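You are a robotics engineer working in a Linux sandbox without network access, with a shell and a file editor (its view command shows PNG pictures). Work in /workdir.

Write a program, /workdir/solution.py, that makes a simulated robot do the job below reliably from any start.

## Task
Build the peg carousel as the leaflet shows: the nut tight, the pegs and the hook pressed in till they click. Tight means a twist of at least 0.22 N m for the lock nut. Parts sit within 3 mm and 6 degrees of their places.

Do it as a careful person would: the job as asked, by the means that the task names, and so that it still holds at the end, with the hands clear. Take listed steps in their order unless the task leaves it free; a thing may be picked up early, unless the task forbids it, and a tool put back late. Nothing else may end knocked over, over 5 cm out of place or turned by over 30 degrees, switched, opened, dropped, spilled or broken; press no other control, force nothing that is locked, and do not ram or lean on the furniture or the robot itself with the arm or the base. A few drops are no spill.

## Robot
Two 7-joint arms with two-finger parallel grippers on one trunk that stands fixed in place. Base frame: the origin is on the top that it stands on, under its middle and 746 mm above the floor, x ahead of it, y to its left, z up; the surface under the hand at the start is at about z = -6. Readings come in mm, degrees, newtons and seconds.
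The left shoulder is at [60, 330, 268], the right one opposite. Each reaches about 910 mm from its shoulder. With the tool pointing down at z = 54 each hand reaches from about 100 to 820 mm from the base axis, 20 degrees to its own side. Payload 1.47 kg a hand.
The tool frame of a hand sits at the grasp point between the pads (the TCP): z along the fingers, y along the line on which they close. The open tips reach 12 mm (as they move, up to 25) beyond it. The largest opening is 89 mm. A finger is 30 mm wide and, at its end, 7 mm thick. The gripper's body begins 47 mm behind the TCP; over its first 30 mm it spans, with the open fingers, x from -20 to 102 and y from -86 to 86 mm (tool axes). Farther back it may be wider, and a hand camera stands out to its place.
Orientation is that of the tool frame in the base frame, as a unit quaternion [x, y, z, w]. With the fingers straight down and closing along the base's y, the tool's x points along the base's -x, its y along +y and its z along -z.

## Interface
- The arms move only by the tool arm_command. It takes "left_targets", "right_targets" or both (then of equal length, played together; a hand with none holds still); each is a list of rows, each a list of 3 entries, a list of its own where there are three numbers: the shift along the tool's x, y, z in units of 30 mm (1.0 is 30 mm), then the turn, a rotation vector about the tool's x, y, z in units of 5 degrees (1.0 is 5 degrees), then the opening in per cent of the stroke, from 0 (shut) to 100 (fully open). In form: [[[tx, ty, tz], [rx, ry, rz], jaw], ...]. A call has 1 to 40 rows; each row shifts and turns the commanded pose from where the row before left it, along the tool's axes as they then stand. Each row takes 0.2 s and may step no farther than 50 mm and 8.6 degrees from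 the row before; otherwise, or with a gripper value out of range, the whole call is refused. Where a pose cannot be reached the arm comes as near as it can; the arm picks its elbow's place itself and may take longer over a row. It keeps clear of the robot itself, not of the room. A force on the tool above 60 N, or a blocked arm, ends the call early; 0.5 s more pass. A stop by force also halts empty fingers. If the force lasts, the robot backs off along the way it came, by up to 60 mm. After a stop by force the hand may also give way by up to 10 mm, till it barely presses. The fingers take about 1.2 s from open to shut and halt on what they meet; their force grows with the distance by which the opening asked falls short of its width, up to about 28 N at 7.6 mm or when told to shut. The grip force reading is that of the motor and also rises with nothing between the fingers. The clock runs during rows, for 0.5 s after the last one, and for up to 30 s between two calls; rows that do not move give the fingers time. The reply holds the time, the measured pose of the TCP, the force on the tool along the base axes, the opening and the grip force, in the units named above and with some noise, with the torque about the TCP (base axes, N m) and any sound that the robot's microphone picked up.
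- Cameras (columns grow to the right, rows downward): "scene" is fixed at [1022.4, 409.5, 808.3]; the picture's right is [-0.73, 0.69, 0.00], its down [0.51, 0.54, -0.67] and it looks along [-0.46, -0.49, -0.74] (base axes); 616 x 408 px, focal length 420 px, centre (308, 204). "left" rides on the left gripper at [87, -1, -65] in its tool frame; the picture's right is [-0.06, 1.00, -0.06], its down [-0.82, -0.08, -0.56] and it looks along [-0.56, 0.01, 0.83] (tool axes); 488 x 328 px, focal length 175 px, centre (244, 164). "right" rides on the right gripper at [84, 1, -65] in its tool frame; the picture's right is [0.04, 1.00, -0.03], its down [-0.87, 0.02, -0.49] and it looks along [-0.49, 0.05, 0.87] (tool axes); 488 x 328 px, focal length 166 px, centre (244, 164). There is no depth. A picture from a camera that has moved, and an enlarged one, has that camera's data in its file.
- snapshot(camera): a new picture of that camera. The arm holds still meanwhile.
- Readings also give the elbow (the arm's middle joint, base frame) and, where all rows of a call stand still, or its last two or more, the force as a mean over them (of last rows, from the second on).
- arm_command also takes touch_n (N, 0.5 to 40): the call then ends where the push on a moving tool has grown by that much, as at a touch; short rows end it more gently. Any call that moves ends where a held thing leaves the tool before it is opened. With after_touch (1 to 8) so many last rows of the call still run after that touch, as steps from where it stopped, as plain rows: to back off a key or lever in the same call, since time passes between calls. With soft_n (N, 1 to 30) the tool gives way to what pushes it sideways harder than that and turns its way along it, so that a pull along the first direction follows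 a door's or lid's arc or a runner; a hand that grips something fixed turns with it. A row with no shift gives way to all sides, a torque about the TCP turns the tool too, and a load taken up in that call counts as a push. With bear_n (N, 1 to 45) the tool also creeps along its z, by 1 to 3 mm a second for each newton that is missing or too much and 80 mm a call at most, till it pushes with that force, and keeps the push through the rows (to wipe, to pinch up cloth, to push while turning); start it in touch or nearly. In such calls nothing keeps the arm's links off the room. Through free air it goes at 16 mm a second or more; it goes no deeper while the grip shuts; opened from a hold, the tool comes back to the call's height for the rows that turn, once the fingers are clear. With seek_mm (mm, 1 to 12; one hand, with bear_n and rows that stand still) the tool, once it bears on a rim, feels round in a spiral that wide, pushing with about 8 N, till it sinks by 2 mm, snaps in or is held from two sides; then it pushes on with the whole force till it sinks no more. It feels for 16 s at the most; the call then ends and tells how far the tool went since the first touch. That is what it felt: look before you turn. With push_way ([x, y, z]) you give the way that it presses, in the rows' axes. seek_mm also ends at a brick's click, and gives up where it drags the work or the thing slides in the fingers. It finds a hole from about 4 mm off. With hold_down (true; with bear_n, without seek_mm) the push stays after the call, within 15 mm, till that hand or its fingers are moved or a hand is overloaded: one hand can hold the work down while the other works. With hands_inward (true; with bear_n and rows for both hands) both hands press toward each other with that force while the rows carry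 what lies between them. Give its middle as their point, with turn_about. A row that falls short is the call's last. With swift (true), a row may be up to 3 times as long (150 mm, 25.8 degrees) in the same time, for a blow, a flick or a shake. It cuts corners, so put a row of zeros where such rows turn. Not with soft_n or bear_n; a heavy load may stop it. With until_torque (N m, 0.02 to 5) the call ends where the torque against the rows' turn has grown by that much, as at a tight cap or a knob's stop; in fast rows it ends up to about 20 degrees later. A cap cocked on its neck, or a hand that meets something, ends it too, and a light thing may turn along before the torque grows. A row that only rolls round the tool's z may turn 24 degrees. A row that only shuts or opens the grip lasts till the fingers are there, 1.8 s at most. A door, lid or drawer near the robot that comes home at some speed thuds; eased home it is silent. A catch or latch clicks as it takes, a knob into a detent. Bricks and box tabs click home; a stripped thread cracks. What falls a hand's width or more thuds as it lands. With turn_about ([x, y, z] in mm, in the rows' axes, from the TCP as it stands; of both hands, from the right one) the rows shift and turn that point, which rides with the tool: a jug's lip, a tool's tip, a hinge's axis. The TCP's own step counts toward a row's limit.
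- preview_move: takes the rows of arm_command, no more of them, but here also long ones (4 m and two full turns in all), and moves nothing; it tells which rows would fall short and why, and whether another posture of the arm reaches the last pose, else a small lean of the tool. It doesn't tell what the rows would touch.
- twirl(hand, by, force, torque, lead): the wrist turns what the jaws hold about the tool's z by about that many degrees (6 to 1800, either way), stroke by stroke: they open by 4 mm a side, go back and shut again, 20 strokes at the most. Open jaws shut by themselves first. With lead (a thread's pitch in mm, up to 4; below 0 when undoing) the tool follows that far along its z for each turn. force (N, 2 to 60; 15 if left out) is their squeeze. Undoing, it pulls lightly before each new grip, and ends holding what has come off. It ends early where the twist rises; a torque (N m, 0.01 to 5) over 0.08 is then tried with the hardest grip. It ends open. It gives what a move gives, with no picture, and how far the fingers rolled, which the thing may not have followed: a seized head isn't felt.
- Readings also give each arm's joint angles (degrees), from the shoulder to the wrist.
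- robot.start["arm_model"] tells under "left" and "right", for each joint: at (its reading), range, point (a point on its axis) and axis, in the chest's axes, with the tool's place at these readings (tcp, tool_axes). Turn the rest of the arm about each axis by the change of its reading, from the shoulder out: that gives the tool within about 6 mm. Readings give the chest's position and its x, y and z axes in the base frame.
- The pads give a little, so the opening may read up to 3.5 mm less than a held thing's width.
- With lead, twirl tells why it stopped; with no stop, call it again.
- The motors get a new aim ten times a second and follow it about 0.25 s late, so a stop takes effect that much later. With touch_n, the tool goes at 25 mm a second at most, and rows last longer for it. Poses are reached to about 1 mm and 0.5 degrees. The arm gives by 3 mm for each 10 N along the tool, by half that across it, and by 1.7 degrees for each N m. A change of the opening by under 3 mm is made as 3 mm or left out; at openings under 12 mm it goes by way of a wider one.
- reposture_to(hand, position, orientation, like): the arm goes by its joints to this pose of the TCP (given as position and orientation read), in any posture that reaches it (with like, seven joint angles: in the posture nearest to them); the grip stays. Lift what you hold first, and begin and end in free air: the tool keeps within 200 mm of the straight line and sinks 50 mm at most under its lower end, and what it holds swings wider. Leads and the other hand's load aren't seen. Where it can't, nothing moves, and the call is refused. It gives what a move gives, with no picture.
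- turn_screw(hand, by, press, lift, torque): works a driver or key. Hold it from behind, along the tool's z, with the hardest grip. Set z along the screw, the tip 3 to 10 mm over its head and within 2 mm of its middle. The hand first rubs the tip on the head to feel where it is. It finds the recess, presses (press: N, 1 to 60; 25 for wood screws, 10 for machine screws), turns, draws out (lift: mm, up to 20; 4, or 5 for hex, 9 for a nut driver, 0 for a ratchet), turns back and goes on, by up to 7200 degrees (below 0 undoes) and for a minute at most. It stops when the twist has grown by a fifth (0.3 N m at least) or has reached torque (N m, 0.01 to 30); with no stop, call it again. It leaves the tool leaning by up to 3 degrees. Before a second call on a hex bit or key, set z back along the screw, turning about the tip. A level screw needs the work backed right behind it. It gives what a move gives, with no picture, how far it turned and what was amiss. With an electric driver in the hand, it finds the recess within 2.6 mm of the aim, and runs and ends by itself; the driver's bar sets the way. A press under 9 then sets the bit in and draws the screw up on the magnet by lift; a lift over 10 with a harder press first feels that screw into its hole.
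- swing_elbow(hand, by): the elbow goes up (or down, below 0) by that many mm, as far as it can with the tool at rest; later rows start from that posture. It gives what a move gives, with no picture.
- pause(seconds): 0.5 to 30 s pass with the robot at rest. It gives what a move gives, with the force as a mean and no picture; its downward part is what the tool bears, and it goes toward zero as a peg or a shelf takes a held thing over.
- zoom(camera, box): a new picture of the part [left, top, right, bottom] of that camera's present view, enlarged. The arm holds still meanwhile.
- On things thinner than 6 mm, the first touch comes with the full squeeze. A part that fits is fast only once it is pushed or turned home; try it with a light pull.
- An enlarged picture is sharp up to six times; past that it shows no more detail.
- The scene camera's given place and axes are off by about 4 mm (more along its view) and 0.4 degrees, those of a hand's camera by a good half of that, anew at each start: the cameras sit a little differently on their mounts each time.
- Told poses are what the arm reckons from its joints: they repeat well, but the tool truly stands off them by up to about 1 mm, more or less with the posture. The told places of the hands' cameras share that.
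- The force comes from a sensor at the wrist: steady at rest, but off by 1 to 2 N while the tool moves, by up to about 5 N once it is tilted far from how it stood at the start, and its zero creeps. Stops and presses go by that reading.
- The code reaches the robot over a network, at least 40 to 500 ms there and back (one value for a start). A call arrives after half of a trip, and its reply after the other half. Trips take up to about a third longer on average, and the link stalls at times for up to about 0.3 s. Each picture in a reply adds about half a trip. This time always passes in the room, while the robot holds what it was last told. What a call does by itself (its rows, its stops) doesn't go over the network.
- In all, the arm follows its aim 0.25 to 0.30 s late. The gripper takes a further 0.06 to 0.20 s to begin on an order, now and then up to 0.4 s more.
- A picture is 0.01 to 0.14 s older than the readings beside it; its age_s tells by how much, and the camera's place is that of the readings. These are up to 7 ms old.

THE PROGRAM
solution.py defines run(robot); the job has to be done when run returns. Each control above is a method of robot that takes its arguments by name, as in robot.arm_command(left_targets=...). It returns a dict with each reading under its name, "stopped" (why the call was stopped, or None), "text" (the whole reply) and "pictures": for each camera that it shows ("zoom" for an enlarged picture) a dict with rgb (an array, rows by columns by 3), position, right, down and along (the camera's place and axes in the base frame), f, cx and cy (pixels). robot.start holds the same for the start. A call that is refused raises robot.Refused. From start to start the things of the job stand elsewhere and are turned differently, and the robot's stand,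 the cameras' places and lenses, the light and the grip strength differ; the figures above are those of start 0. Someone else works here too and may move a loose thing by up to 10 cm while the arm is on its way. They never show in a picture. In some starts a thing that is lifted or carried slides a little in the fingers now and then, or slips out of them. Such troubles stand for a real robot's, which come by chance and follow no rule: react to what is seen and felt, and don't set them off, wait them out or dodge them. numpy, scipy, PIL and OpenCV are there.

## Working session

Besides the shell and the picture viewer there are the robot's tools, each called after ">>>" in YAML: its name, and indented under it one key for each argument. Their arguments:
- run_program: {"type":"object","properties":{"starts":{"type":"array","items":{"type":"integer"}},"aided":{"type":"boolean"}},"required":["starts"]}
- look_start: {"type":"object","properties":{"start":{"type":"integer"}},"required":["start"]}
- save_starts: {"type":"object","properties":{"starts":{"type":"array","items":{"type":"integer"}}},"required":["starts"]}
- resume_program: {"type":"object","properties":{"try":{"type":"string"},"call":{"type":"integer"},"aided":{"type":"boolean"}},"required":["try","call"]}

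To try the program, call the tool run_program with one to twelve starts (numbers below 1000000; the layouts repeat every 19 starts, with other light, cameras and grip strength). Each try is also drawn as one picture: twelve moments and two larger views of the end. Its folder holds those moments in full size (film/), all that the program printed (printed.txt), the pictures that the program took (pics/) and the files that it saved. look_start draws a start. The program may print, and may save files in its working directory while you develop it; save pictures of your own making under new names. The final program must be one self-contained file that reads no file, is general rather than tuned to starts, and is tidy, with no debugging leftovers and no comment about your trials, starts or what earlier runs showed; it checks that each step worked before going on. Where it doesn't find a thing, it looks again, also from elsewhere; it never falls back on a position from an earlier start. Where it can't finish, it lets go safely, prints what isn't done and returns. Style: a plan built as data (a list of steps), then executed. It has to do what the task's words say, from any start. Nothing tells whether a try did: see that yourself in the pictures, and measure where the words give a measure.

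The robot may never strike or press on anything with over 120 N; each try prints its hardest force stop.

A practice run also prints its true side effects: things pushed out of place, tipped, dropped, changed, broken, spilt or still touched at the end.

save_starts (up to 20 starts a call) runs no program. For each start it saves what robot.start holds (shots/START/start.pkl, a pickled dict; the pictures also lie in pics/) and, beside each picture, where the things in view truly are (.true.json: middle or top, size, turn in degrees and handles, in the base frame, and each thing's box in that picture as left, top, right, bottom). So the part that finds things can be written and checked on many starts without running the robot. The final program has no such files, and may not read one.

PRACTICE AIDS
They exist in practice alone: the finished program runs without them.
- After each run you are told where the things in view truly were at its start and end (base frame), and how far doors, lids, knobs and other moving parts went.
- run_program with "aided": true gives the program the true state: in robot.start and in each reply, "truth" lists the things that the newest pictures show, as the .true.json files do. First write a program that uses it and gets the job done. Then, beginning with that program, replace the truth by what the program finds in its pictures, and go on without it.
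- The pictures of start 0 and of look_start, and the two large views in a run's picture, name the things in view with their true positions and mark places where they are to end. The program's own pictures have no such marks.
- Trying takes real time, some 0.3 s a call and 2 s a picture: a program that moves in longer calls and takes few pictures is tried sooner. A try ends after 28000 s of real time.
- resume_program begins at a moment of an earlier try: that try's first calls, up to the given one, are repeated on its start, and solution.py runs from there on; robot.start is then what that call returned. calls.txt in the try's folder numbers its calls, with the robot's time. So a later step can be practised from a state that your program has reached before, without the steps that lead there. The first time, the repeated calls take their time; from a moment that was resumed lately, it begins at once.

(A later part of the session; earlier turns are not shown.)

```bash
cd /workdir; cat dev/f.py; grep -n "rake" runs/034_start130/log.txt | head; grep -n "rake" -A22 runs/034_start130/log.txt | cut -c1-260 | head -60; cat tmp/st.out
```

```text
"""f.py RUN call0 call1 [minforce]: notes, and calls with a force"""
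import sys,re
run,a,b=sys.argv[1],int(sys.argv[2]),int(sys.argv[3]); mf=float(sys.argv[4]) if len(sys.argv)>4 else 2.5
for l in open('/workdir/runs/%s/log.txt'%run):
    w=l.split()
    if len(w)<3 or not w[1].isdigit() or not a<=int(w[1])<=b: continue
    m=re.search(r' F \[([^\]]*)\]',l)
    if m and max(abs(float(x)) for x in m.group(1).split())<mf and 'stopped' not in l and 'heard' not in l: continue
    if w[2] in('refit','hub') and mf>0: continue
    l=' '.join(w[1:]).replace('arm_co ','')
    l=re.sub(r"\{'touch_n': (\d+)\}",r't\1',l); l=re.sub(r'stopped in row (\d+) \(\w+ hand\): the force on the tool changed.*?($|\{)',r'TOUCH\1 \2',l); l=re.sub(r"\{'stops so far[^}]*\}",'',l)
    if mf>=0: l=re.sub(r' J \[[^\]]*\]','',l)
    print(l[:170])
67: 141   69   rake arm right False True [-373.3 -22.1 62.4 -373.3 -22.1 -17.6 -373.3 12.9 -17.6]
101: 181   96   rake arm right False True [-116.0 100.2 71.3 -116.0 100.2 -8.73 -98.5 130.5 -8.73]
132: 233  124   rake red peg left False True [157.4 -19.4 67.4 157.4 -19.4 -12.6 139.9 -49.7 -12.6]
67: 141   69   rake arm right False True [-373.3 -22.1 62.4 -373.3 -22.1 -17.6 -373.3 12.9 -17.6]
68- 142   70       repost r 0  [419.8 -456.9 139.5] F [0.20 -1.10 0.90] Tz -0.02 w 88.90 J [-31, 5, 3, 125, 15, 70, 29]  
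69- 144   71       arm_co r 1  [419.8 -457.0 139.2] F [0.00 -1.30 0.80] Tz -0.03 w 0.00 J [-31, 5, 3, 125, 15, 70, 29]  
70- 145   72       arm_co r 1 {'touch_n': 5} [420.3 -457.6 129.5] F [-0.30 -1.10 0.90] Tz -0.04 w 0.00 J [-31, 6, 3, 125, 15, 69, 29]  
71- 146   73       arm_co r 1 {'touch_n': 5} [455.2 -460.1 130.2] F [-0.70 -1.30 0.70] Tz -0.07 w 0.00 J [-30, 11, 4, 119, 15, 69, 31]  
72- 147   74       arm_co r 1 {'touch_n': 5} [455.5 -461.1 130.2] F [-0.50 -1.20 1.10] Tz -0.06 w 0.00 J [-30, 12, 4, 118, 15, 70, 31]  
73- 148   75       arm_co r 1 {'touch_n': 5} [455.5 -460.9 130.1] F [-0.40 -1.40 1.30] Tz -0.05 w 0.00 J [-30, 12, 4, 118, 15, 70, 31]  
74- 149   76       arm_co r 1 {'touch_n': 5} [454.7 -460.2 129.0] F [-0.30 -1.50 1.10] Tz -0.05 w 0.00 J [-30, 11, 4, 118, 15, 70, 31]  
75- 151   77       arm_co r 2 {'touch_n': 5} [455.0 -460.6 49.4] F [-0.30 -1.00 0.80] Tz -0.04 w 0.00 J [-29, 20, 3, 121, 16, 58, 28]  
76- 152   78       arm_co r 1 {'touch_n': 3} [455.0 -460.8 43.2] F [-0.20 -1.00 0.70] Tz -0.03 w 0.00 J [-29, 21, 3, 121, 17, 58, 28]  
77- 153   79       arm_co r 1  [455.0 -460.3 40.7] F [0.00 -1.30 0.50] Tz -0.03 w 0.00 J [-29, 21, 3, 121, 17, 57, 27]  
78- 155   80       arm_co r 1 {'touch_n': 8} [419.7 -457.0 40.8] F [-0.30 -1.30 1.00] Tz -0.04 w 0.00 J [-30, 16, 3, 129, 17, 55, 25]  
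79- 157   81       arm_co r 3 {'touch_n': 14} [420.2 -457.3 121.1] F [-0.40 -1.10 0.80] Tz -0.05 w 0.00 J [-30, 7, 2, 126, 16, 67, 28]  
80- 158   82       arm_co r 1 {'touch_n': 14} [420.1 -456.9 129.2] F [-0.10 -1.30 0.90] Tz -0.03 w 0.00 J [-30, 6, 2, 126, 15, 68, 29]  
81- 159   83       arm_co r 1 {'touch_n': 14} [419.9 -457.0 139.7] F [-0.60 -0.90 0.70] Tz -0.06 w 0.00 J [-30, 5, 2, 125, 15, 70, 29]  
82- 161   84       arm_co r 1  [420.1 -457.1 139.9] F [-0.30 -1.00 0.90] Tz -0.03 w 88.90 J [-30, 5, 2, 125, 15, 70, 29]  
83- 162   85       repost r 0  [485.7 -457.8 224.5] F [0.10 -1.00 -0.10] Tz 0.01 w 88.90 J [-23, -5, 7, 124, 0, 59, 13]  
84- 165   87       repost r 0  [437.5 -586.0 138.0] F [-0.50 -1.10 0.10] Tz 0.02 w 88.90 J [-43, 8, 0, 123, 27, 57, 59]  
85- 169   89       repost r 0  [456.0 -375.8 165.8] F [0.40 -0.40 -0.40] Tz 0.00 w 88.90 J [-5, -12, 2, 142, -11, 44, -115]  
86- 172   91       repost r 0  [626.3 -402.2 137.9] F [0.60 -0.30 1.00] Tz -0.03 w 88.90 J [-1, 41, -1, 71, -11, 86, -30]  
87- 172   92     refit arm 0.84 844 [0.17 -0.24 0.00 0.00 0.00 0.06] #6
88- 172   92     refit arm 0.89 851 [0.30 -0.25 0.00 -0.00 0.00 -0.02] #7
89- 173   92     refit arm 0.89 861 [0.26 -0.38 0.00 -0.00 0.00 -0.01] #8
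--
101: 181   96   rake arm right False True [-116.0 100.2 71.3 -116.0 100.2 -8.73 -98.5 130.5 -8.73]
102- 183   97       repost r 0  [328.9 -172.8 148.4] F [0.00 -0.70 0.30] Tz 0.00 w 88.90 J [29, -25, 0, 155, 0, 49, 65]  
103- 184   98       arm_co r 1  [329.1 -172.7 148.3] F [0.20 -0.70 0.40] Tz 0.00 w 0.00 J [29, -25, 0, 155, 0, 49, 65]  
104- 185   99       arm_co r 1 {'touch_n': 5} [329.1 -172.7 138.3] F [-0.20 -1.10 0.20] Tz 0.00 w 0.00 J [29, -23, 0, 155, 0, 48, 65]  
105- 187  100       arm_co r 1 {'touch_n': 5} [357.1 -193.7 138.8] F [-0.40 -0.70 0.10] Tz 0.00 w 0.00 J [26, -20, -2, 152, 0, 47, 60]  
106- 188  101       arm_co r 1 {'touch_n': 5} [357.5 -192.2 138.9] F [-0.10 -0.90 0.10] Tz 0.00 w 0.00 J [26, -20, -1, 153, -1, 47, 61]  
107- 189  102       arm_co r 1 {'touch_n': 5} [357.4 -192.2 138.8] F [-0.20 -0.80 -0.10] Tz 0.01 w 0.00 J [26, -20, -2, 153, 0, 47, 60]  
108- 189  103       arm_co r 1 {'touch_n': 5} [357.8 -193.2 138.4] F [-0.10 -0.50 0.20] Tz 0.00 w 0.00 J [26, -20, -2, 152, 0, 47, 60]  
109- 192  104       arm_co r 2 {'touch_n': 5} [357.0 -193.0 58.2] F [-0.10 -0.50 0.20] Tz 0.01 w 0.00 J [26, -7, -1, 157, 0, 29, 60]  
110- 194  105       arm_co r 1 {'touch_n': 3} [357.6 -192.5 56.0] F [-0.50 -0.50 0.40] Tz 0.01 w 0.00 J [26, -6, -1, 157, 0, 28, 60] stopped in row 1 (right hand): the force on the tool changed by as much as was asked; the commanded pose now l 
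111- 197  106       arm_co r 1  [357.8 -192.4 56.0] F [-2.10 -0.90 5.20] Tz 0.00 w 0.00 J [26, -6, -1, 157, 0, 28, 60]  
112- 203  107       arm_co r 1 {'touch_n': 8} [343.7 -182.2 55.7] F [0.00 -1.00 0.50] Tz 0.01 w 0.00 J [27, -8, 0, 159, 0, 28, 63] stopped in row 1 (right hand): the force on the tool changed by as much as was asked; the commanded pose now l 
113- 206  108       arm_co r 3 {'touch_n': 14} [344.5 -181.8 136.4] F [-0.30 -1.00 -0.10] Tz 0.00 w 0.00 J [27, -22, 0, 154, 0, 46, 63]  
114- 207  109       arm_co r 1 {'touch_n': 7} [329.0 -173.1 138.3] F [0.30 -1.00 0.20] Tz 0.01 w 0.00 J [28, -23, 1, 155, 1, 48, 64]  
115- 209  110       arm_co r 1 {'touch_n': 14} [328.5 -172.7 149.3] F [-0.20 -0.90 -0.10] Tz 0.01 w 0.00 J [28, -25, 2, 155, 1, 50, 65]  
116- 210  111       arm_co r 1  [328.6 -172.9 148.9] F [-0.20 -0.80 -0.20] Tz 0.00 w 88.90 J [28, -25, 2, 155, 1, 50, 64]  
117- 212  112       repost r 0  [357.1 -154.2 214.2] F [0.30 -0.50 -0.70] Tz -0.01 w 88.90 J [38, -18, 2, 138, -17, 67, 77]  
118- 214  114       repost r 0  [393.4 -331.0 168.4] F [0.00 -1.20 0.50] Tz 0.00 w 88.90 J [-5, -21, 0, 148, 12, 54, 76]  
119- 217  116       repost r 0  [503.7 -224.0 168.8] F [0.50 -0.70 0.90] Tz -0.01 w 88.90 J [7, 8, 5, 115, 1, 66, 11]  
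120- 220  118       repost r 0  [343.1 -128.5 168.3] F [0.10 -0.30 -0.60] Tz 0.00 w 88.90 J [39, -17, 1, 145, -11, 54, -72]  
121- 220  119     refit arm 0.87 780 [-0.38 -0.05 0.00 0.00 0.00 0.07] #12
122- 220  119     refit arm 0.87 992 [-0.34 -0.01 0.00 -0.00 0.00 0.00] #13
123- 220  119     refit arm 0.90 964 [0.10 -0.10 0.00 0.00 0.00 -0.03] #14
--
132: 233  124   rake red peg left False True [157.4 -19.4 67.4 157.4 -19.4 -12.6 139.9 -49.7 -12.6]
133- 235  125       repost l 0  [530.9 48.5 144.3] F [-0.10 -0.50 0.20] Tz 0.00 w 88.90 J [30, 19, 0, 105, 0, 54, 25]  
134- 236  126       arm_co l 1  [530.7 48.6 143.6] F [-0.10 -0.50 0.10] Tz 0.01 w 0.00 J [30, 19, 0, 105, 0, 54, 25]  
135- 237  127       arm_co l 1 {'touch_n': 5} [530.2 47.7 135.0] F [-0.20 -0.40 0.20] Tz 0.00 w 0.00 J [31, 20, 0, 106, 0, 53, 25]  
136- 238  128       arm_co l 1 {'touch_n': 5} [531.0 48.6 134.8] F [-0.20 -0.40 0.00] Tz 0.00 w 0.00 J [30, 20, 0, 106, 0, 53, 25]  
137- 239  129       arm_co l 1 {'touch_n': 5} [531.2 48.7 133.6] F [0.00 -0.20 0.10] Tz 0.00 w 0.00 J [30, 20, 0, 106, 0, 53, 25]  
138- 239  130       arm_co l 1 {'touch_n': 5} [530.0 47.9 135.0] F [-0.10 -0.50 0.10] Tz -0.01 w 0.00 J [31, 20, 0, 106, 0, 53, 25]  
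139- 241  131       arm_co l 1 {'touch_n': 5} [502.0 69.7 134.0] F [-0.30 -0.40 0.10] Tz 0.00 w 0.00 J [30, 14, 0, 115, 0, 50, 25]  
140- 242  132       arm_co l 1 {'touch_n': 5} [502.7 67.9 133.8] F [0.00 -0.30 0.20] Tz 0.00 w 0.00 J [30, 14, 0, 114, 0, 50, 24]  
141- 243  133       arm_co l 1 {'touch_n': 5} [502.1 69.1 134.9] F [-0.20 -0.40 0.00] Tz 0.00 w 0.00 J [30, 14, 0, 115, 0, 50, 25]  
142- 243  134       arm_co l 1 {'touch_n': 5} [502.0 69.1 133.4] F [-0.20 -0.40 0.30] Tz 0.00 w 0.00 J [30, 14, 0, 115, 0, 50, 25]  
143- 246  135       arm_co l 2 {'touch_n': 5} [502.0 68.4 54.5] F [0.10 -0.40 0.20] Tz 0.01 w 0.00 J [30, 22, 0, 118, 0, 39, 25]  
arm 25 129 [ -6. 168. -60.] 174 ok 4s 
arm 33 136 [ 60.  95. -47.] -47 ok 4s 
arm 41 132 [  2. 111. -48.] 179 ok 4s 
arm 66 137 [ 81. -80. -47.] -121 ok 4s 
peg 10 134 [ 98. -40. -50.] 51 FAIL 136s at the red peg|at the red peg
peg 15 137 [-105.   39.  -50.] -95 FAIL 128s at the red peg|at the red peg
peg 26 136 [-64.  88. -50.] -170 ok 29s TOP|be raked out first|to be taken anew
peg 28 132 [-68. 110. -52.] 106 ok 45s TOP|be raked out first
peg 39 138 [  8. 105. -50.] -3 FAIL 75s at the red peg|at the red peg
```

```bash
cd /workdir && cat src/f_hand.py
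```

```text
# ---------------------------------------------------------------- one hand

class Link:
    """The robot, its latest readings and the number of clicks heard so far."""

    def __init__(self, robot):
        self.robot, self.readings, self.clicks = robot, robot.start, 0

    def call(self, name, **arguments):
        try:
            reply = getattr(self.robot, name)(**arguments)
        except self.robot.Refused as reason:
            raise Trouble(f"{name} was refused: {reason}") from None
        if "left_position" in reply:
            self.readings = reply
        self.clicks += any(sound in str(reply.get("heard")) for sound in ("snap", "click"))
        return reply


class Hand:
    """One arm with its gripper and camera.

    load is the part held, with its pose in the tool's frame; exit lists the poses that lead back to free air.
    aim is the pose that it last set out for; shunned lists the aims that ended in a trouble.
    """

    def __init__(self, link, side):
        self.link, self.side, self.sign = link, side, 1 if side == "left" else -1
        self.chain = Chain(link.readings, side)
        self.shoulder = self.chain.points[0]
        self.first = link.readings["pictures"][side]
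        self.mount = inv(self.chain.tool) @ camera_pose(self.first)
        self.arm_error, self.camera_error = np.eye(4), np.eye(4)
        self.white, self.wood = np.full(3, 230.0), None
        self.jaw, self.load, self.exit, self.walls = 100.0, None, [], NOTHING
        self.aim, self.shunned = self.pose, []

    def reading(self, name):
        return np.array(self.link.readings[f"{self.side}_{name}"], float)

    @property
    def pose(self):
        return self.arm_error @ read_pose(self.link.readings, self.side)

    @property
    def width(self):
        return int(round(float(self.reading("gripper_width"))))

    @property
    def joints(self):
        return np.radians(self.reading("joint angles"))

    @property
    def shape(self):
        return self.shape_at(self.pose, self.joints)

    @property
    def plumb(self):
        """The way to push for a force straight down: under load the arm gives way outward."""
        inward = (self.shoulder - self.pose[:3, 3]) * (1, 1, 0)
        return 0.27 * inward / norm(inward) - (0, 0, 0.96)

    def shape_at(self, tool, joints):
        limbs = (disc(45, 40).at(pose(point)) for point in self.limbs(joints[None])[0])
        return union(union(PALM, fingers(self.width)).at(tool), *limbs)

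    def limbs(self, Q):
        """The middles of the balls that fill the arm, for each posture."""
        _, points, axes = self.chain.forward(Q)
        joint, along, far, across, out = LIMBS.T
        return points[:, joint] + self.sign * (out[:, None] * axes[:, across] - far[:, None] * axes[:, along])

    def arm_room(self, obstacles, Q):
        """How near the arm comes to the obstacles. The shoulder's ball cannot dodge them and counts less."""
        limbs = self.limbs(Q)
        gaps = obstacles.distance(limbs, LIMB + 30) - LIMB
        gaps[:, 0] = 9 + gaps[:, 0] / 5
        return np.minimum(gaps, 2 + (self.walls.distance(limbs, LIMB + 60) - LIMB) / 6).min(1)

    def postures(self, tools, obstacles):
        """A posture for each tool pose, and the room that it leaves round the arm (none where it is out of reach)."""
        tools = np.reshape(tools, (-1, 4, 4))
        best, gaps, tight = np.zeros((len(tools), 7)), np.full(len(tools), -np.inf), np.arange(len(tools))
        for swivel in (0, 0.5, -0.5, 0.9):
            Q, reached = self.chain.solve(tools[tight], swivel)
            found = np.where(reached, self.arm_room(obstacles, Q), -np.inf)
            better = found > gaps[tight] + 1.5
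            best[tight[better]], gaps[tight[better]] = Q[better], found[better]
            tight = np.flatnonzero((gaps < 7) & (gaps > -50))
        from_base = norm(tools[:, :2] @ (0, 0, -100, 1) - self.shoulder[:2], axis=1)
        return best, np.minimum(gaps, (from_base - 160) / 5)

    def effort(self, tools, obstacles):
        """A cost of tool poses, for stretched joints and the way there; infinite where the arm cannot be."""
        Q, gaps = self.postures(tools, obstacles)
        base, shoulder, _, elbow, _, wrist, roll = np.degrees(np.abs(Q)).T
        stretch = [base - 75, shoulder - 62, 45 - elbow, elbow - 150, 1.5 * (25 - wrist), 0.6 * (roll - 135)]
        cost = np.maximum(stretch, 0).sum(0) / 15 + 3 * nearness(gaps, 8) + 0.25 * np.abs(Q - self.joints).max(1)
        for aim in self.shunned:
            cost += 3 * (norm((np.reshape(tools, (-1, 4, 4)) - aim) * (200, 200, 200, 1), axis=(1, 2)) < 110)
        return np.where(gaps > 2, cost, np.inf)

    def checked(self, reply, may_stop=False):
        """Whether the call was stopped; a lost part or a stop that was not asked for is a trouble."""
        if self.load and self.width < 3:
            lost, self.load = self.load, None
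            raise Trouble(f"the {lost.kind.name} slipped out of the fingers")
        if reply["stopped"] and not may_stop:
            raise Trouble(f"the {self.side} arm was stopped: {reply['stopped']}")
        return bool(reply["stopped"])

    def play(self, steps, **options):
        """Runs steps (shift and turn in the tool's axes)."""
        rows = [[(step[:3] / 30).tolist(), (step[3:] / 5).tolist(), self.jaw] for step in np.array(steps, float)]
        return self.checked(self.link.call("arm_command", **{self.side + "_targets": rows}, **options), bool(options))

    def move(self, goal, **options):
        """Goes straight to a pose; tells whether a touch ended the move."""
        way = untwist(inv(self.pose) @ goal)
        count = int(max(norm(way[:3]) / 40, norm(way[3:]) / 8)) + 1
        return self.play([np.r_[way[:3] @ twist(way * k / count)[:3, :3], way[3:]] / count for k in range(count)],
                         **options)

    def settle(self, goal, within, **options):
        """Goes to a pose and corrects what the arm lags behind."""
        for count in range(4):
            way = untwist(inv(self.pose) @ goal)
            if max(norm(way[:3]), norm(way[3:])) < within:
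                break
            if count > 1 and norm(way[:3]) > 12:
                raise Trouble(f"the {self.side} arm falls short")
            if self.move(goal if norm(way) > 3 else self.pose @ twist(0.7 * way), **options):
                return True
        return False

    def roll(self, angle, pace, **options):
        """Turns about the tool's z, by at most so many degrees a row."""
        count = int(np.ceil(abs(angle) / pace))
        return count > 0 and self.play([(0, 0, 0, 0, 0, angle / count)] * count, **options)

    def wrench(self, torque, zero):
        """Turns on in small steps till this twist (N m) lasts for two of them; returns the greatest twist that did."""
        felt = [0, 0]
        while len(felt) < 30 and min(felt[-2:]) < torque:
            self.roll(1.5, 1.5)
            felt.append(abs(self.reading("torque")[2] - zero))
        note(1, 'wrench', np.array(felt))
        return max(map(min, felt, felt[1:]))

    def enter(self, way):
        """Feels along a way from free air to a grip."""
        self.settle(way[0], 1.5)
        for here, goal in zip(way, way[1:]):
            self.exit.insert(0, here)
            self.settle(goal, 0.6, touch_n=5)
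            if norm(self.pose[:3, 3] - goal[:3, 3]) > 3:
                raise Trouble(f"the {self.side} hand met something on its way")

    def rest_on(self, tool, force):
        """Comes down and shuts the fingers till their tips touch a part; with a force, they then hold it down."""
        self.enter([self.pose, shift(z=2) @ tool])
        self.open(0)
        self.move(shift(z=-4) @ tool, touch_n=3)
        if force:
            self.play(np.zeros((3, 6)), bear_n=force, hold_down=True, push_way=(self.plumb @ tool[:3, :3]).tolist())

    def leave(self):
        """Goes back to free air."""
        while self.exit:
            goal = self.exit.pop(0)
            sideways = norm((goal - self.pose)[:2, 3]) > 10
            if self.settle(goal, 4, touch_n=7 if sideways else 14) and self.load:
                raise Trouble(f"the {self.load.kind.name} is caught")

    def jump(self, goal, joints, splits=2):
        """Swings to a posture by the joints, in two halves if the robot does not take it as one."""
        half = (self.joints + joints) / 2
        between, told = self.chain.forward(half[None])[0][0], inv(self.arm_error) @ goal
        try:
            reply = self.link.call("reposture_to", hand=self.side, position=told[:3, 3].tolist(),
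                                   orientation=Rotation.from_matrix(told[:3, :3]).as_quat().tolist(),
                                   like=np.degrees(joints).tolist())
        except Trouble:
            note(1, 'split', np.degrees(self.joints), np.degrees(joints), self.pose[:3, 3], between[:3, 3], goal[:3, 3])
            if not splits:
                raise
            self.jump(between, half, splits - 1)
            self.jump(goal, joints, splits - 1)
        else:
            self.checked(reply)

    def open(self, width):
        self.load = None
        if abs(self.jaw * STROKE / 100 - width) > 1:
            self.jaw = float(min(100, 100 * width / STROKE))
            self.play([np.zeros(6)])

    def grasp(self, part, pinch):
        """Shuts the fingers on a part, and checks by their opening that they hold it as meant."""
        self.open(0)
        if not -3.5 <= self.width - pinch.width <= (7 if pinch.is_round and pinch.width < 10 else 2.5):
            found = self.width
            self.open(max(found, pinch.width) + 10)
            raise Trouble(f"the fingers shut to {found} mm on the {part.kind.name}, not {pinch.width} mm")
        self.load = Part(part.kind, squared(inv(self.pose) @ part.T, pinch), pinch)

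    def facing(self, point, distance, azimuth, polar, spin=0.0, gaze=20.0):
        """The tool pose whose camera sees a point from that direction, gaze degrees off the tool's z."""
        sight = pose(point) @ turn(z=azimuth) @ turn(y=polar) @ shift(z=distance) @ turn(x=180)
        return sight @ turn(z=spin) @ turn(y=gaze) @ pose(-self.mount[:3, 3])

    def view(self, tool):
        """The camera's whole view at a tool pose, with the fingers in it."""
        return Photo(self.first["rgb"], self.first["f"], (self.first["cx"], self.first["cy"]),
                     tool @ self.mount @ self.camera_error, screens=union(PALM[:1], fingers(self.width)).at(tool))

    def photograph(self, points, tiles=1, margin=15):
        """An enlarged picture that holds the points, put together from tiles by tiles pictures."""
        view = self.view(self.pose)
        pixels, border = view.project(points), margin * view.scale(points)[:, None]
        pixels = np.clip(np.r_[pixels - border, pixels + border], 0, view.size)
        zoom = min(6.0, tiles * (view.size / (np.ptp(pixels, axis=0) + 1e-6)).min())
        tile = view.size / max(zoom, tiles + 0.02)
        corner = np.clip((pixels.min(0) + pixels.max(0) - tiles * tile) / 2, 0, view.size - tiles * tile - 1e-6)
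        f, centre = view.f * view.size[0] / tile[0], (view.centre + 0.5 - corner) * view.size / tile
        pieces = []
        for row, column in product(range(tiles), repeat=2):
            low = corner + tile * (column, row)
            picture = self.link.call("zoom", camera=self.side, box=np.r_[low, low + tile].tolist())["pictures"]["zoom"]
            k = f / picture["f"]
            offset = centre - 0.5 - view.size * (column, row) - k * (np.array([picture["cx"], picture["cy"]]) - 0.5)
            pieces.append(cv2.warpAffine(picture["rgb"], np.c_[k * np.eye(2), offset], view.size.tolist(),
                                         borderMode=cv2.BORDER_REPLICATE))
        rgb = np.vstack([np.hstack(pieces[k:k + tiles]) for k in range(0, len(pieces), tiles)])
        return Photo(rgb, f, centre, self.arm_error @ camera_pose(picture) @ self.camera_error,
                     self.white, self.wood, view.screens)
```

```bash
cd /workdir && for r in runs/034_*; do echo $r; awk '/ rake /{print; next} /touch_n.: 3\}/{n=3} n>0{print; n--} /DRAG/{print}' $r/log.txt | sed -e 's/ J \[[^]]*\]//' -e 's/stopped in row.*/STOP/' -e 's/arm_co//' -e "s/{'touch_n': \([0-9]*\)}/t\1/" -e 's/Tz.*w 0.00//' | tr -s ' ' | grep -v " w [0-9]" | cut -c1-130; done
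```

```text
runs/034_start130
 141 69 rake arm right False True [-373.3 -22.1 62.4 -373.3 -22.1 -17.6 -373.3 12.9 -17.6]
 152 78 r 1 t3 [455.0 -460.8 43.2] F [-0.20 -1.00 0.70] 
 153 79 r 1 [455.0 -460.3 40.7] F [0.00 -1.30 0.50] 
 155 80 r 1 t8 [419.7 -457.0 40.8] F [-0.30 -1.30 1.00] 
 174 92 DRAG arm [-0.00 0.01 -1.00] tilt 25 pull [-34.8 3.29] top [0.06 -0.57] mid [0.04 -0.28]
 181 96 rake arm right False True [-116.0 100.2 71.3 -116.0 100.2 -8.73 -98.5 130.5 -8.73]
 194 105 r 1 t3 [357.6 -192.5 56.0] F [-0.50 -0.50 0.40] STOP
 197 106 r 1 [357.8 -192.4 56.0] F [-2.10 -0.90 5.20] 
 203 107 r 1 t8 [343.7 -182.2 55.7] F [0.00 -1.00 0.50] STOP
 224 119 DRAG arm [-0.15 0.00 0.99] tilt 0 pull [-28.5 20.3] top [0.45 -0.14] mid [0.17 -0.56]
 233 124 rake red peg left False True [157.4 -19.4 67.4 157.4 -19.4 -12.6 139.9 -49.7 -12.6]
 248 136 l 1 t3 [501.5 68.6 51.1] F [-0.50 -0.40 0.90] STOP
 251 137 l 1 [501.9 67.8 50.9] F [-1.80 -0.10 3.70] 
 255 138 l 1 t8 [507.0 64.2 51.4] F [1.10 -0.60 2.70] STOP
 280 150 DRAG peg [-0.99 0.07 0.09] tilt 0 pull [28.5 -20.3] top [-0.09 -3.29] mid [0.28 -2.24]
runs/034_start133
 151 75 rake arm right False True [-104.2 -110.4 70.9 -104.2 -110.4 -9.15 -134.5 -92.9 -9.15]
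 162 83 r 1 t3 [644.8 -151.2 54.6] F [0.10 -0.50 0.20] STOP
 164 84 r 1 [645.6 -151.2 54.6] F [-1.40 -1.10 4.50] 
 168 85 r 1 t8 [624.6 -180.5 51.1] F [-0.30 0.00 0.20] 
 185 99 DRAG arm [-0.15 0.01 0.99] tilt 0 pull [-19.7 -29.0] top [-24.5 -3.94] mid [-15.7 -4.12]
 192 103 rake arm right False True [-358.5 103.5 59.9 -358.5 103.5 -20.1 -341.0 133.8 -20.1]
 201 111 r 1 t3 [413.7 -389.7 44.1] F [0.50 0.20 0.40] STOP
 202 112 r 1 [414.6 -389.5 43.2] F [2.00 0.30 4.10] 
 204 113 r 1 t8 [410.2 -386.3 43.0] F [0.80 0.30 3.50] STOP
 222 127 DRAG arm [-0.14 -0.18 0.97] tilt 0 pull [-29.0 19.7] top [2.25 0.53] mid [3.05 1.60]
 236 133 rake yellow peg left False True [315.2 -68.9 67.6 315.2 -68.9 -12.4 395.2 -68.9 -12.4]
 252 145 l 1 t3 [633.6 270.8 50.6] F [-0.10 0.60 1.00] STOP
 254 146 l 1 [634.3 271.7 50.3] F [-0.30 1.50 3.20] 
 262 147 l 2 t8 [639.9 350.8 47.7] F [-0.20 0.30 0.10] 
 277 159 DRAG peg [0.97 0.23 0.10] tilt 0 pull [5.80 79.8] top [9.65 -1.71] mid [10.5 -1.55]
 284 163 rake hook left False True [247.7 -136.6 68.3 247.7 -136.6 -11.7 200.1 -109.1 -11.7]
 294 171 l 1 t3 [696.9 198.6 48.1] F [0.10 0.40 0.90] 
 296 172 l 1 [697.4 198.4 48.1] F [-0.30 1.00 3.10] 
 300 173 l 2 t8 [689.7 186.6 48.1] F [-1.00 -1.10 2.70] STOP
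 322 185 DRAG hook [0.08 -0.99 -0.10] tilt 0 pull [-30.9 -45.5] top [-1.12 1.19] mid [1.52 -0.51]
runs/034_start135
 153 75 rake arm right False True [-308.1 -106.0 74.6 -308.1 -106.0 -5.42 -338.4 -88.5 -5.42]
 166 85 r 1 t3 [546.2 -170.0 61.1] F [0.70 0.20 1.00] STOP
 170 86 r 1 [546.9 -170.1 61.1] F [-1.00 -0.30 5.60] 
 174 87 r 1 t8 [522.2 -196.2 58.0] F [0.90 0.00 0.20] 
 192 99 DRAG arm [0.04 -0.02 1.00] tilt 0 pull [-23.7 -25.7] top [7.06 0.85] mid [-1.33 2.24]
 200 103 rake arm right False True [-140.7 67.0 71.8 -140.7 67.0 -8.18 -123.2 97.3 -8.18]
 211 111 r 1 t3 [413.6 31.2 59.4] F [0.80 0.10 0.40] STOP
 214 112 r 1 [413.8 32.5 59.3] F [0.30 0.60 3.00] 
 220 113 r 1 t8 [387.4 55.1 56.6] F [0.70 0.30 -0.30] 
 247 129 DRAG arm [-0.15 0.05 0.99] tilt 0 pull [-25.7 23.7] top [-9.96 17.3] mid [-3.59 29.8]
 255 134 rake red peg left False True [298.0 -87.9 67.5 298.0 -87.9 -12.5 328.3 -105.4 -12.5]
 270 146 l 1 t3 [661.3 425.2 55.4] F [0.50 0.10 1.30] STOP
 272 147 l 1 [661.7 425.1 55.1] F [1.50 0.40 3.50] 
 278 148 l 1 t8 [684.1 450.9 52.6] F [-0.20 -0.10 0.00] 
 297 161 DRAG peg [-1.00 -0.02 0.10] tilt 0 pull [23.7 25.7] top [-3.30 2.56] mid [-5.46 6.11]
 304 165 rake hook left False True [269.4 -111.1 128.7 269.4 -111.1 48.7 239.0 -93.6 48.7]
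 314 172 l 1 t3 [677.0 391.5 117.1] F [0.30 0.00 0.30] STOP
 317 173 l 1 [677.5 391.9 117.2] F [-0.10 -0.10 3.40] 
 322 174 l 1 t8 [653.4 366.3 113.9] F [0.20 -0.10 0.10] 
 343 186 DRAG hook [0.00 -0.00 1.00] tilt 0 pull [-23.7 -25.7] top [-0.69 0.04] mid [-0.16 -0.06]
runs/034_start136
 143 75 rake arm right False True [-227.8 -15.9 75.2 -227.8 -15.9 -4.80 -197.5 -33.4 -4.80]
 156 88 r 1 t3 [545.2 -270.8 55.9] F [0.10 -0.40 0.30] 
 159 89 r 1 [545.4 -271.1 52.9] F [0.20 -0.90 0.80] 
 163 90 r 1 t8 [550.5 -257.0 55.8] F [-0.10 0.60 4.10] STOP
 183 102 DRAG arm [0.05 0.01 1.00] tilt 0 pull [13.3 32.4] top [2.97 8.53] mid [5.74 8.38]
 193 107 rake red peg left False True [155.6 43.5 67.0 155.6 43.5 -13.0 138.1 13.2 -13.0]
 204 115 l 1 t3 [435.0 100.5 50.0] F [-1.00 -0.10 0.80] STOP
 206 116 l 1 [435.0 100.3 49.9] F [-2.10 -0.10 4.10] 
 210 117 l 1 t8 [440.5 97.6 49.1] F [-1.50 -0.10 1.70] STOP
 232 129 DRAG peg [-0.98 0.16 0.09] tilt 0 pull [32.4 -13.3] top [-0.80 -2.35] mid [-0.32 -2.16]
 243 134 rake arm right False True [-336.3 40.2 72.5 -336.3 40.2 -7.54 -353.8 9.86 -7.54]
 255 143 r 1 t3 [504.8 -385.0 55.1] F [1.00 0.00 0.50] STOP
 257 144 r 1 [505.6 -385.5 54.5] F [0.60 -0.30 3.10] 
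 261 145 r 1 t8 [537.0 -399.0 52.2] F [0.10 0.00 0.10] 
 279 157 DRAG arm [-0.27 -0.04 0.96] tilt 0 pull [32.4 -13.3] top [14.6 -22.2] mid [6.95 -14.3]
 288 162 rake hook left False True [259.8 -123.1 128.1 259.8 -123.1 48.1 242.3 -92.8 48.1]
 300 172 l 1 t3 [586.6 226.0 111.9] F [-0.60 -0.20 0.50] STOP
 303 173 l 1 [586.4 226.2 111.8] F [-0.90 -0.50 3.40] 
 308 174 l 1 t8 [557.9 205.1 109.1] F [-0.60 -0.40 0.40] 
 331 186 DRAG hook [-0.00 0.00 1.00] tilt 0 pull [-27.7 -21.4] top [-60.7 -32.7] mid [-28.7 -15.1]
runs/034_start138
 158 69 rake arm right False True [-335.0 146.7 63.1 -335.0 146.7 -16.9 -304.6 164.2 -16.9]
 171 79 r 1 t3 [394.0 -399.9 42.6] F [0.00 -0.20 1.40] STOP
 172 80 r 1 [394.9 -399.8 42.6] F [-0.40 0.20 5.10] 
 174 81 r 1 t8 [382.0 -380.1 42.8] F [-0.10 0.20 4.50] STOP
 197 93 DRAG arm [-0.00 -0.00 -1.00] tilt 25 pull [-19.4 29.2] top [-12.2 22.7] mid [-10.3 22.7]
 211 102 rake red peg left False True [207.3 -93.7 67.2 207.3 -93.7 -12.8 138.0 -53.7 -12.8]
 225 110 l 1 t3 [599.9 156.4 47.9] F [0.00 -0.20 0.80] STOP
 228 111 l 1 [600.1 156.2 47.8] F [-1.20 0.10 4.00] 
 237 112 l 2 t8 [563.7 84.3 45.6] F [-0.20 -0.10 0.30] 
 257 124 DRAG peg [-1.00 0.01 0.10] tilt 0 pull [-35.6 -71.7] top [-3.65 -17.8] mid [-25.2 -43.4]
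 265 128 rake red peg left False True [235.5 -90.3 67.7 235.5 -90.3 -12.3 205.2 -107.8 -12.3]
 278 138 l 1 t3 [595.0 185.3 48.0] F [0.00 -0.30 1.00] STOP
 281 139 l 1 [595.6 185.4 47.5] F [0.60 -0.20 3.40] 
 287 140 l 1 t8 [614.0 153.7 48.8] F [-0.60 -1.30 6.60] 
 313 152 DRAG peg [-0.99 -0.14 0.10] tilt 0 pull [19.4 -29.2] top [4.93 -16.0] mid [9.67 -26.0]
runs/034_start151
 138 70 rake red peg left False True [155.3 175.1 54.8 155.3 175.1 -25.2 125.0 157.6 -25.2]
 147 77 l 1 t3 [360.4 106.8 43.2] F [-0.60 0.20 0.80] STOP
 148 78 l 1 [361.1 105.7 43.0] F [-0.90 -0.50 3.90] 
 150 79 l 1 t8 [379.2 76.0 43.2] F [-1.40 0.10 6.00] 
 171 91 DRAG peg [0.31 0.94 0.10] tilt 0 pull [18.1 -30.0] top [-4.15 -0.84] mid [7.83 -4.52]
 181 96 rake arm right False True [-230.2 -29.7 75.0 -230.2 -29.7 -5.00 -195.2 -29.7 -5.00]
 194 108 r 1 t3 [572.5 -275.0 60.5] F [-0.40 -0.20 0.50] 
 196 109 r 1 [572.8 -275.7 59.0] F [0.00 -1.50 1.40] 
 202 110 r 1 t8 [572.2 -239.9 60.8] F [-0.10 -1.60 5.40] 
 226 122 DRAG arm [0.06 0.03 1.00] tilt 0 pull [-0.67 35.0] top [-0.89 35.1] mid [-0.59 35.5]
 239 131 rake red peg left False True [227.8 -81.2 68.0 227.8 -81.2 -12.0 197.5 -98.7 -12.0]
 250 138 l 1 t3 [616.0 184.7 55.6] F [-0.50 0.30 1.00] STOP
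 252 139 l 1 [616.3 184.7 55.5] F [-0.50 1.40 3.30] 
 256 140 l 1 t8 [621.7 173.3 54.9] F [-0.20 -1.40 2.60] STOP
 280 152 DRAG peg [-1.00 -0.00 0.10] tilt 0 pull [18.1 -30.0] top [0.02 0.20] mid [1.00 0.29]
 286 156 rake hook left False True [303.4 -134.3 66.8 303.4 -134.3 -13.2 303.4 -99.3 -13.2]
 299 168 l 1 t3 [667.3 261.1 53.3] F [-0.30 0.20 2.20] 
 302 169 l 1 [667.9 261.0 52.8] F [-0.50 0.00 4.80] 
 306 170 l 1 t8 [651.5 262.9 53.1] F [-0.10 -0.30 0.40] STOP
 326 182 DRAG hook [0.03 -1.00 -0.09] tilt 0 pull [-35.0 -0.67] top [0.51 1.01] mid [0.79 0.91]
```

```bash
cd /workdir; cat tmp/st.out; cat dev/stress.py; cat dev/mock.py | head -150
```

```text
arm 25 129 [ -6. 168. -60.] 174 ok 4s 
arm 33 136 [ 60.  95. -47.] -47 ok 4s 
arm 41 132 [  2. 111. -48.] 179 ok 4s 
arm 66 137 [ 81. -80. -47.] -121 ok 4s 
peg 10 134 [ 98. -40. -50.] 51 FAIL 136s at the red peg|at the red peg
peg 15 137 [-105.   39.  -50.] -95 FAIL 128s at the red peg|at the red peg
peg 26 136 [-64.  88. -50.] -170 ok 29s TOP|be raked out first|to be taken anew
peg 28 132 [-68. 110. -52.] 106 ok 45s TOP|be raked out first
peg 39 138 [  8. 105. -50.] -3 FAIL 75s at the red peg|at the red peg
peg 49 101 [-40. 104. -50.] 8 FAIL 228s TOP|be raked out first|be raked out first|TOP|be raked out first|be raked out first|TOP|be raked out first|TOP|be raked out first|TOP|be raked out first|TOP|be raked out first
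hook 17 133 [-117.  -20.  -53.] 94 ok 34s TOP|be raked out first
hook 23 101 [223. -56. -53.] -1 FAIL 92s get at the hook|get at the hook
"""random rest poses against edges -> mock place(); usage: stress.py KIND seed count"""
import mock,lib
from mock import *
OLD=box(214,(-4,12),(-6,311)).at(LEAFLET_LEAN)
def prepared(run,step):
    c=state(run,step); f=c.scene.furniture[0]
    if len(f.poses)==2: c.scene.furniture[0]=LEAFLET.at(f.poses[0]@inv(OLD.poses[0]))
    return c
RUNS=[r.split('/')[-1] for r in sorted(glob.glob('/workdir/runs/029_*')+glob.glob('/workdir/runs/031_*'))]
def sample_case(name,seed):
    rng=np.random.default_rng(seed); run=RUNS[rng.integers(len(RUNS))]
    kind,step,args,xs={'peg':(RED,29,(RED,0),(-120,420)),'hook':(HOOK,35,(HOOK,),(-120,420)),'arm':(ARM,8,(ARM,0),(-400,120)),'nut':(NUT,10,(NUT,),(-400,400))}[name]
    c=prepared(run,step); sc=c.scene; B=sc.board; sc.loose=[p for p in sc.loose if p.kind is not kind]
    while True:
        st={'peg':turn(y=83.7)@turn(z=90*rng.integers(2)),'hook':turn(x=95)@turn(z=180*rng.integers(2)),'nut':turn(),
            'arm':[turn(y=8),turn(x=180),turn(y=-4)@turn(x=90)][rng.integers(3)]}[name]
        T=shift(rng.uniform(*xs),rng.uniform(-175,240))@turn(z=rng.uniform(0,360) if rng.random()<.5 else 90*rng.integers(4)+rng.normal(0,6))@st
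        for floor in (TABLE_TOP,MAT_TOP):
            U=B@shift(z=floor-apply(T,kind.skin)[:,2].min())@T; sk=apply(U,kind.skin)
            if sc.things().distance(sk).min()>-.3: break
        else: continue
        q=apply(inv(B),sk); m=q.mean(0)
        if floor==MAT_TOP and (abs(m[0])>315 or abs(m[1])>120): continue
        if norm(m[:2])<95 or (174<m[0]<322 and -54<m[1]<124): continue
        if apply(inv(sc.furniture[0].poses[0]@inv(LEAFLET.poses[0])),sk.mean(0))[1]>0 and abs(m[0])<330: continue
        if sc.solids[1+(floor==MAT_TOP):].distance(sk).min()<4: break
    p=Part(kind,U); sc.loose.append(p); c.expected=len(sc.parts)
    return run,c,p,Step('x',Cell.place,args)
if __name__=='__main__':
    name=sys.argv[1]; seeds=eval(sys.argv[2]); lib.ATTEMPTS=8
    for seed in seeds:
        run,c,p,step=sample_case(name,seed); Mock(c); B=c.scene.board; m=apply(inv(B),p.middle).round(); ax=(inv(B)@p.T)[:,0 if name=='arm' else 2]
        out=[]; t0=time.time()
        def pr(t):
            out.append(' '.join(t.split()[-4:]))
            if sum('get at' in o or 'at the' in o for o in out)>1: raise StopIteration
        lib.print=pr
        try: ok=attempt(c,step)
        except StopIteration: ok=False
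        print(name,seed,run[9:],m,round(heading(ax)),'ok' if ok else 'FAIL','%.0fs'%(time.time()-t0),'|'.join(out),flush=True)
"""kinematic mock: perception always agrees, no contacts"""
import lib
from lib import *
class Mock:
    class Refused(Exception): pass
    def __init__(s,c): s.c=c; s.n=0; c.link.robot=s
    def out(s,**k): s.n+=1; return dict(s.c.link.readings,**{'stopped':None,'heard':None,**k})
    def hand(s,side): return s.c.hands[side=='right']
    def set(s,h,T,Q=None):
        if Q is None:
            Q=h.chain.follow(h.joints,[T])[0]
        s.c.link.readings.update({h.side+'_position':T[:3,3],h.side+'_orientation':Rotation.from_matrix(T[:3,:3]).as_quat(),h.side+'_joint angles':np.degrees(Q)})
    def arm_command(s,left_targets=None,right_targets=None,**k):
        h=s.c.hands[left_targets is None]; T=read_pose(s.c.link.readings,h.side); rows=left_targets or right_targets
        assert len(rows)<=40
        for t,r,j in rows: T=T@twist(np.r_[np.array(t)*30,np.array(r)*5]); assert 0<=j<=100
        s.set(h,T); w=h.side+'_gripper_width'
        if j>0: s.c.link.readings[w]=j*.888
        elif not h.load: s.c.link.readings[w]=getattr(h,'want',0)
        return s.out(heard='snap' if k.get('touch_n',0)>20 else None)
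    def reposture_to(s,hand,position,orientation,like):
        s.set(s.hand(hand),pose(position,Rotation.from_quat(orientation).as_matrix()),np.radians(like)); return s.out()
    def pause(s,**k): return s.out()
_g=Hand.grasp
def grasp(self,part,pinch,*a): self.want=pinch.width; _g(self,part,pinch,*a); self.want=0
Hand.grasp=grasp
Hand.photograph=lambda self,*a,**k: self.view(self.pose)
Scene.refit=lambda self,part,*a,**k: part.T
Scene.inspect=lambda *a: None
Cell.survey=lambda *a: None
_r=Cell.rake
def rake(self,part,hand,reach,top,way):
    _p=Cell.put_down; Cell.put_down=lambda *a: None
    try: _r(self,part,hand,reach,top,way); lib.print("TOP") if top else 0
    finally: Cell.put_down=_p
    d=(way[4]-way[3])[:3,3]; part.T=pose(d*(1-5/norm(d)))@part.T
Cell.rake=rake
def tighten(self): self.planner.screwing(); self.scene.built[NUT,0].T=self.scene.hub@shift(z=NUT_HOME); self.stand_clear()
PLAN[:]=[Step(p.name,tighten) if p.action is Cell.tighten else p for p in PLAN]
def latest(st,step=3):
    rs=[r for r in sorted(glob.glob('/workdir/runs/*_start*/states.bin')) if int(r.split('_start')[1].split('/')[0])%19==st and any(x[0]==step for x in records(r))]
    return rs[-1].split('/')[-2] if rs else None
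if __name__=='__main__':
  for a in sys.argv[1:] or map(str,range(19)):
    run=a if '_' in a else latest(int(a))
    if not run: continue
    c=state(run,3) if '_' in a else fresh(int(a)); m=Mock(c); c.expected=20
    if a=='6': q=max((q for q in c.scene.loose if q.kind is RED and not q.racked),key=lambda q:q.middle[1]); q.T=c.scene.board@shift(242,-42,-50)@turn(z=202)@turn(y=87)
    out=[]; t0=time.time(); lib.print=lambda t: out.append(t.replace('set in ','').replace('the ','').replace(' peg',''))
    if os.environ.get('V'): lib.VERBOSE=1; lib.print=print
    for step in PLAN[3:]:
        b=lib._dumps((c,c.link.readings),False)
        try: ok=attempt(c,step)
        except KeyError: continue
        if not ok:
            kind=step.arguments[0] if step.arguments else None; c0=lib._loads(b,c.link)[0]
            out.append('FAIL '+str([apply(inv(c.scene.board),q.middle).round().tolist() for q in c0.scene.loose if q.kind is kind])); open('/workdir/tmp/fail%s_%d.bin'%(a,PLAN.index(step)),'wb').write(b)
            if sum('FAIL' in o for o in out)>2: break
    print(run,'%.0fs'%(time.time()-t0),m.n,' | '.join(dict.fromkeys(out)),flush=True)
```

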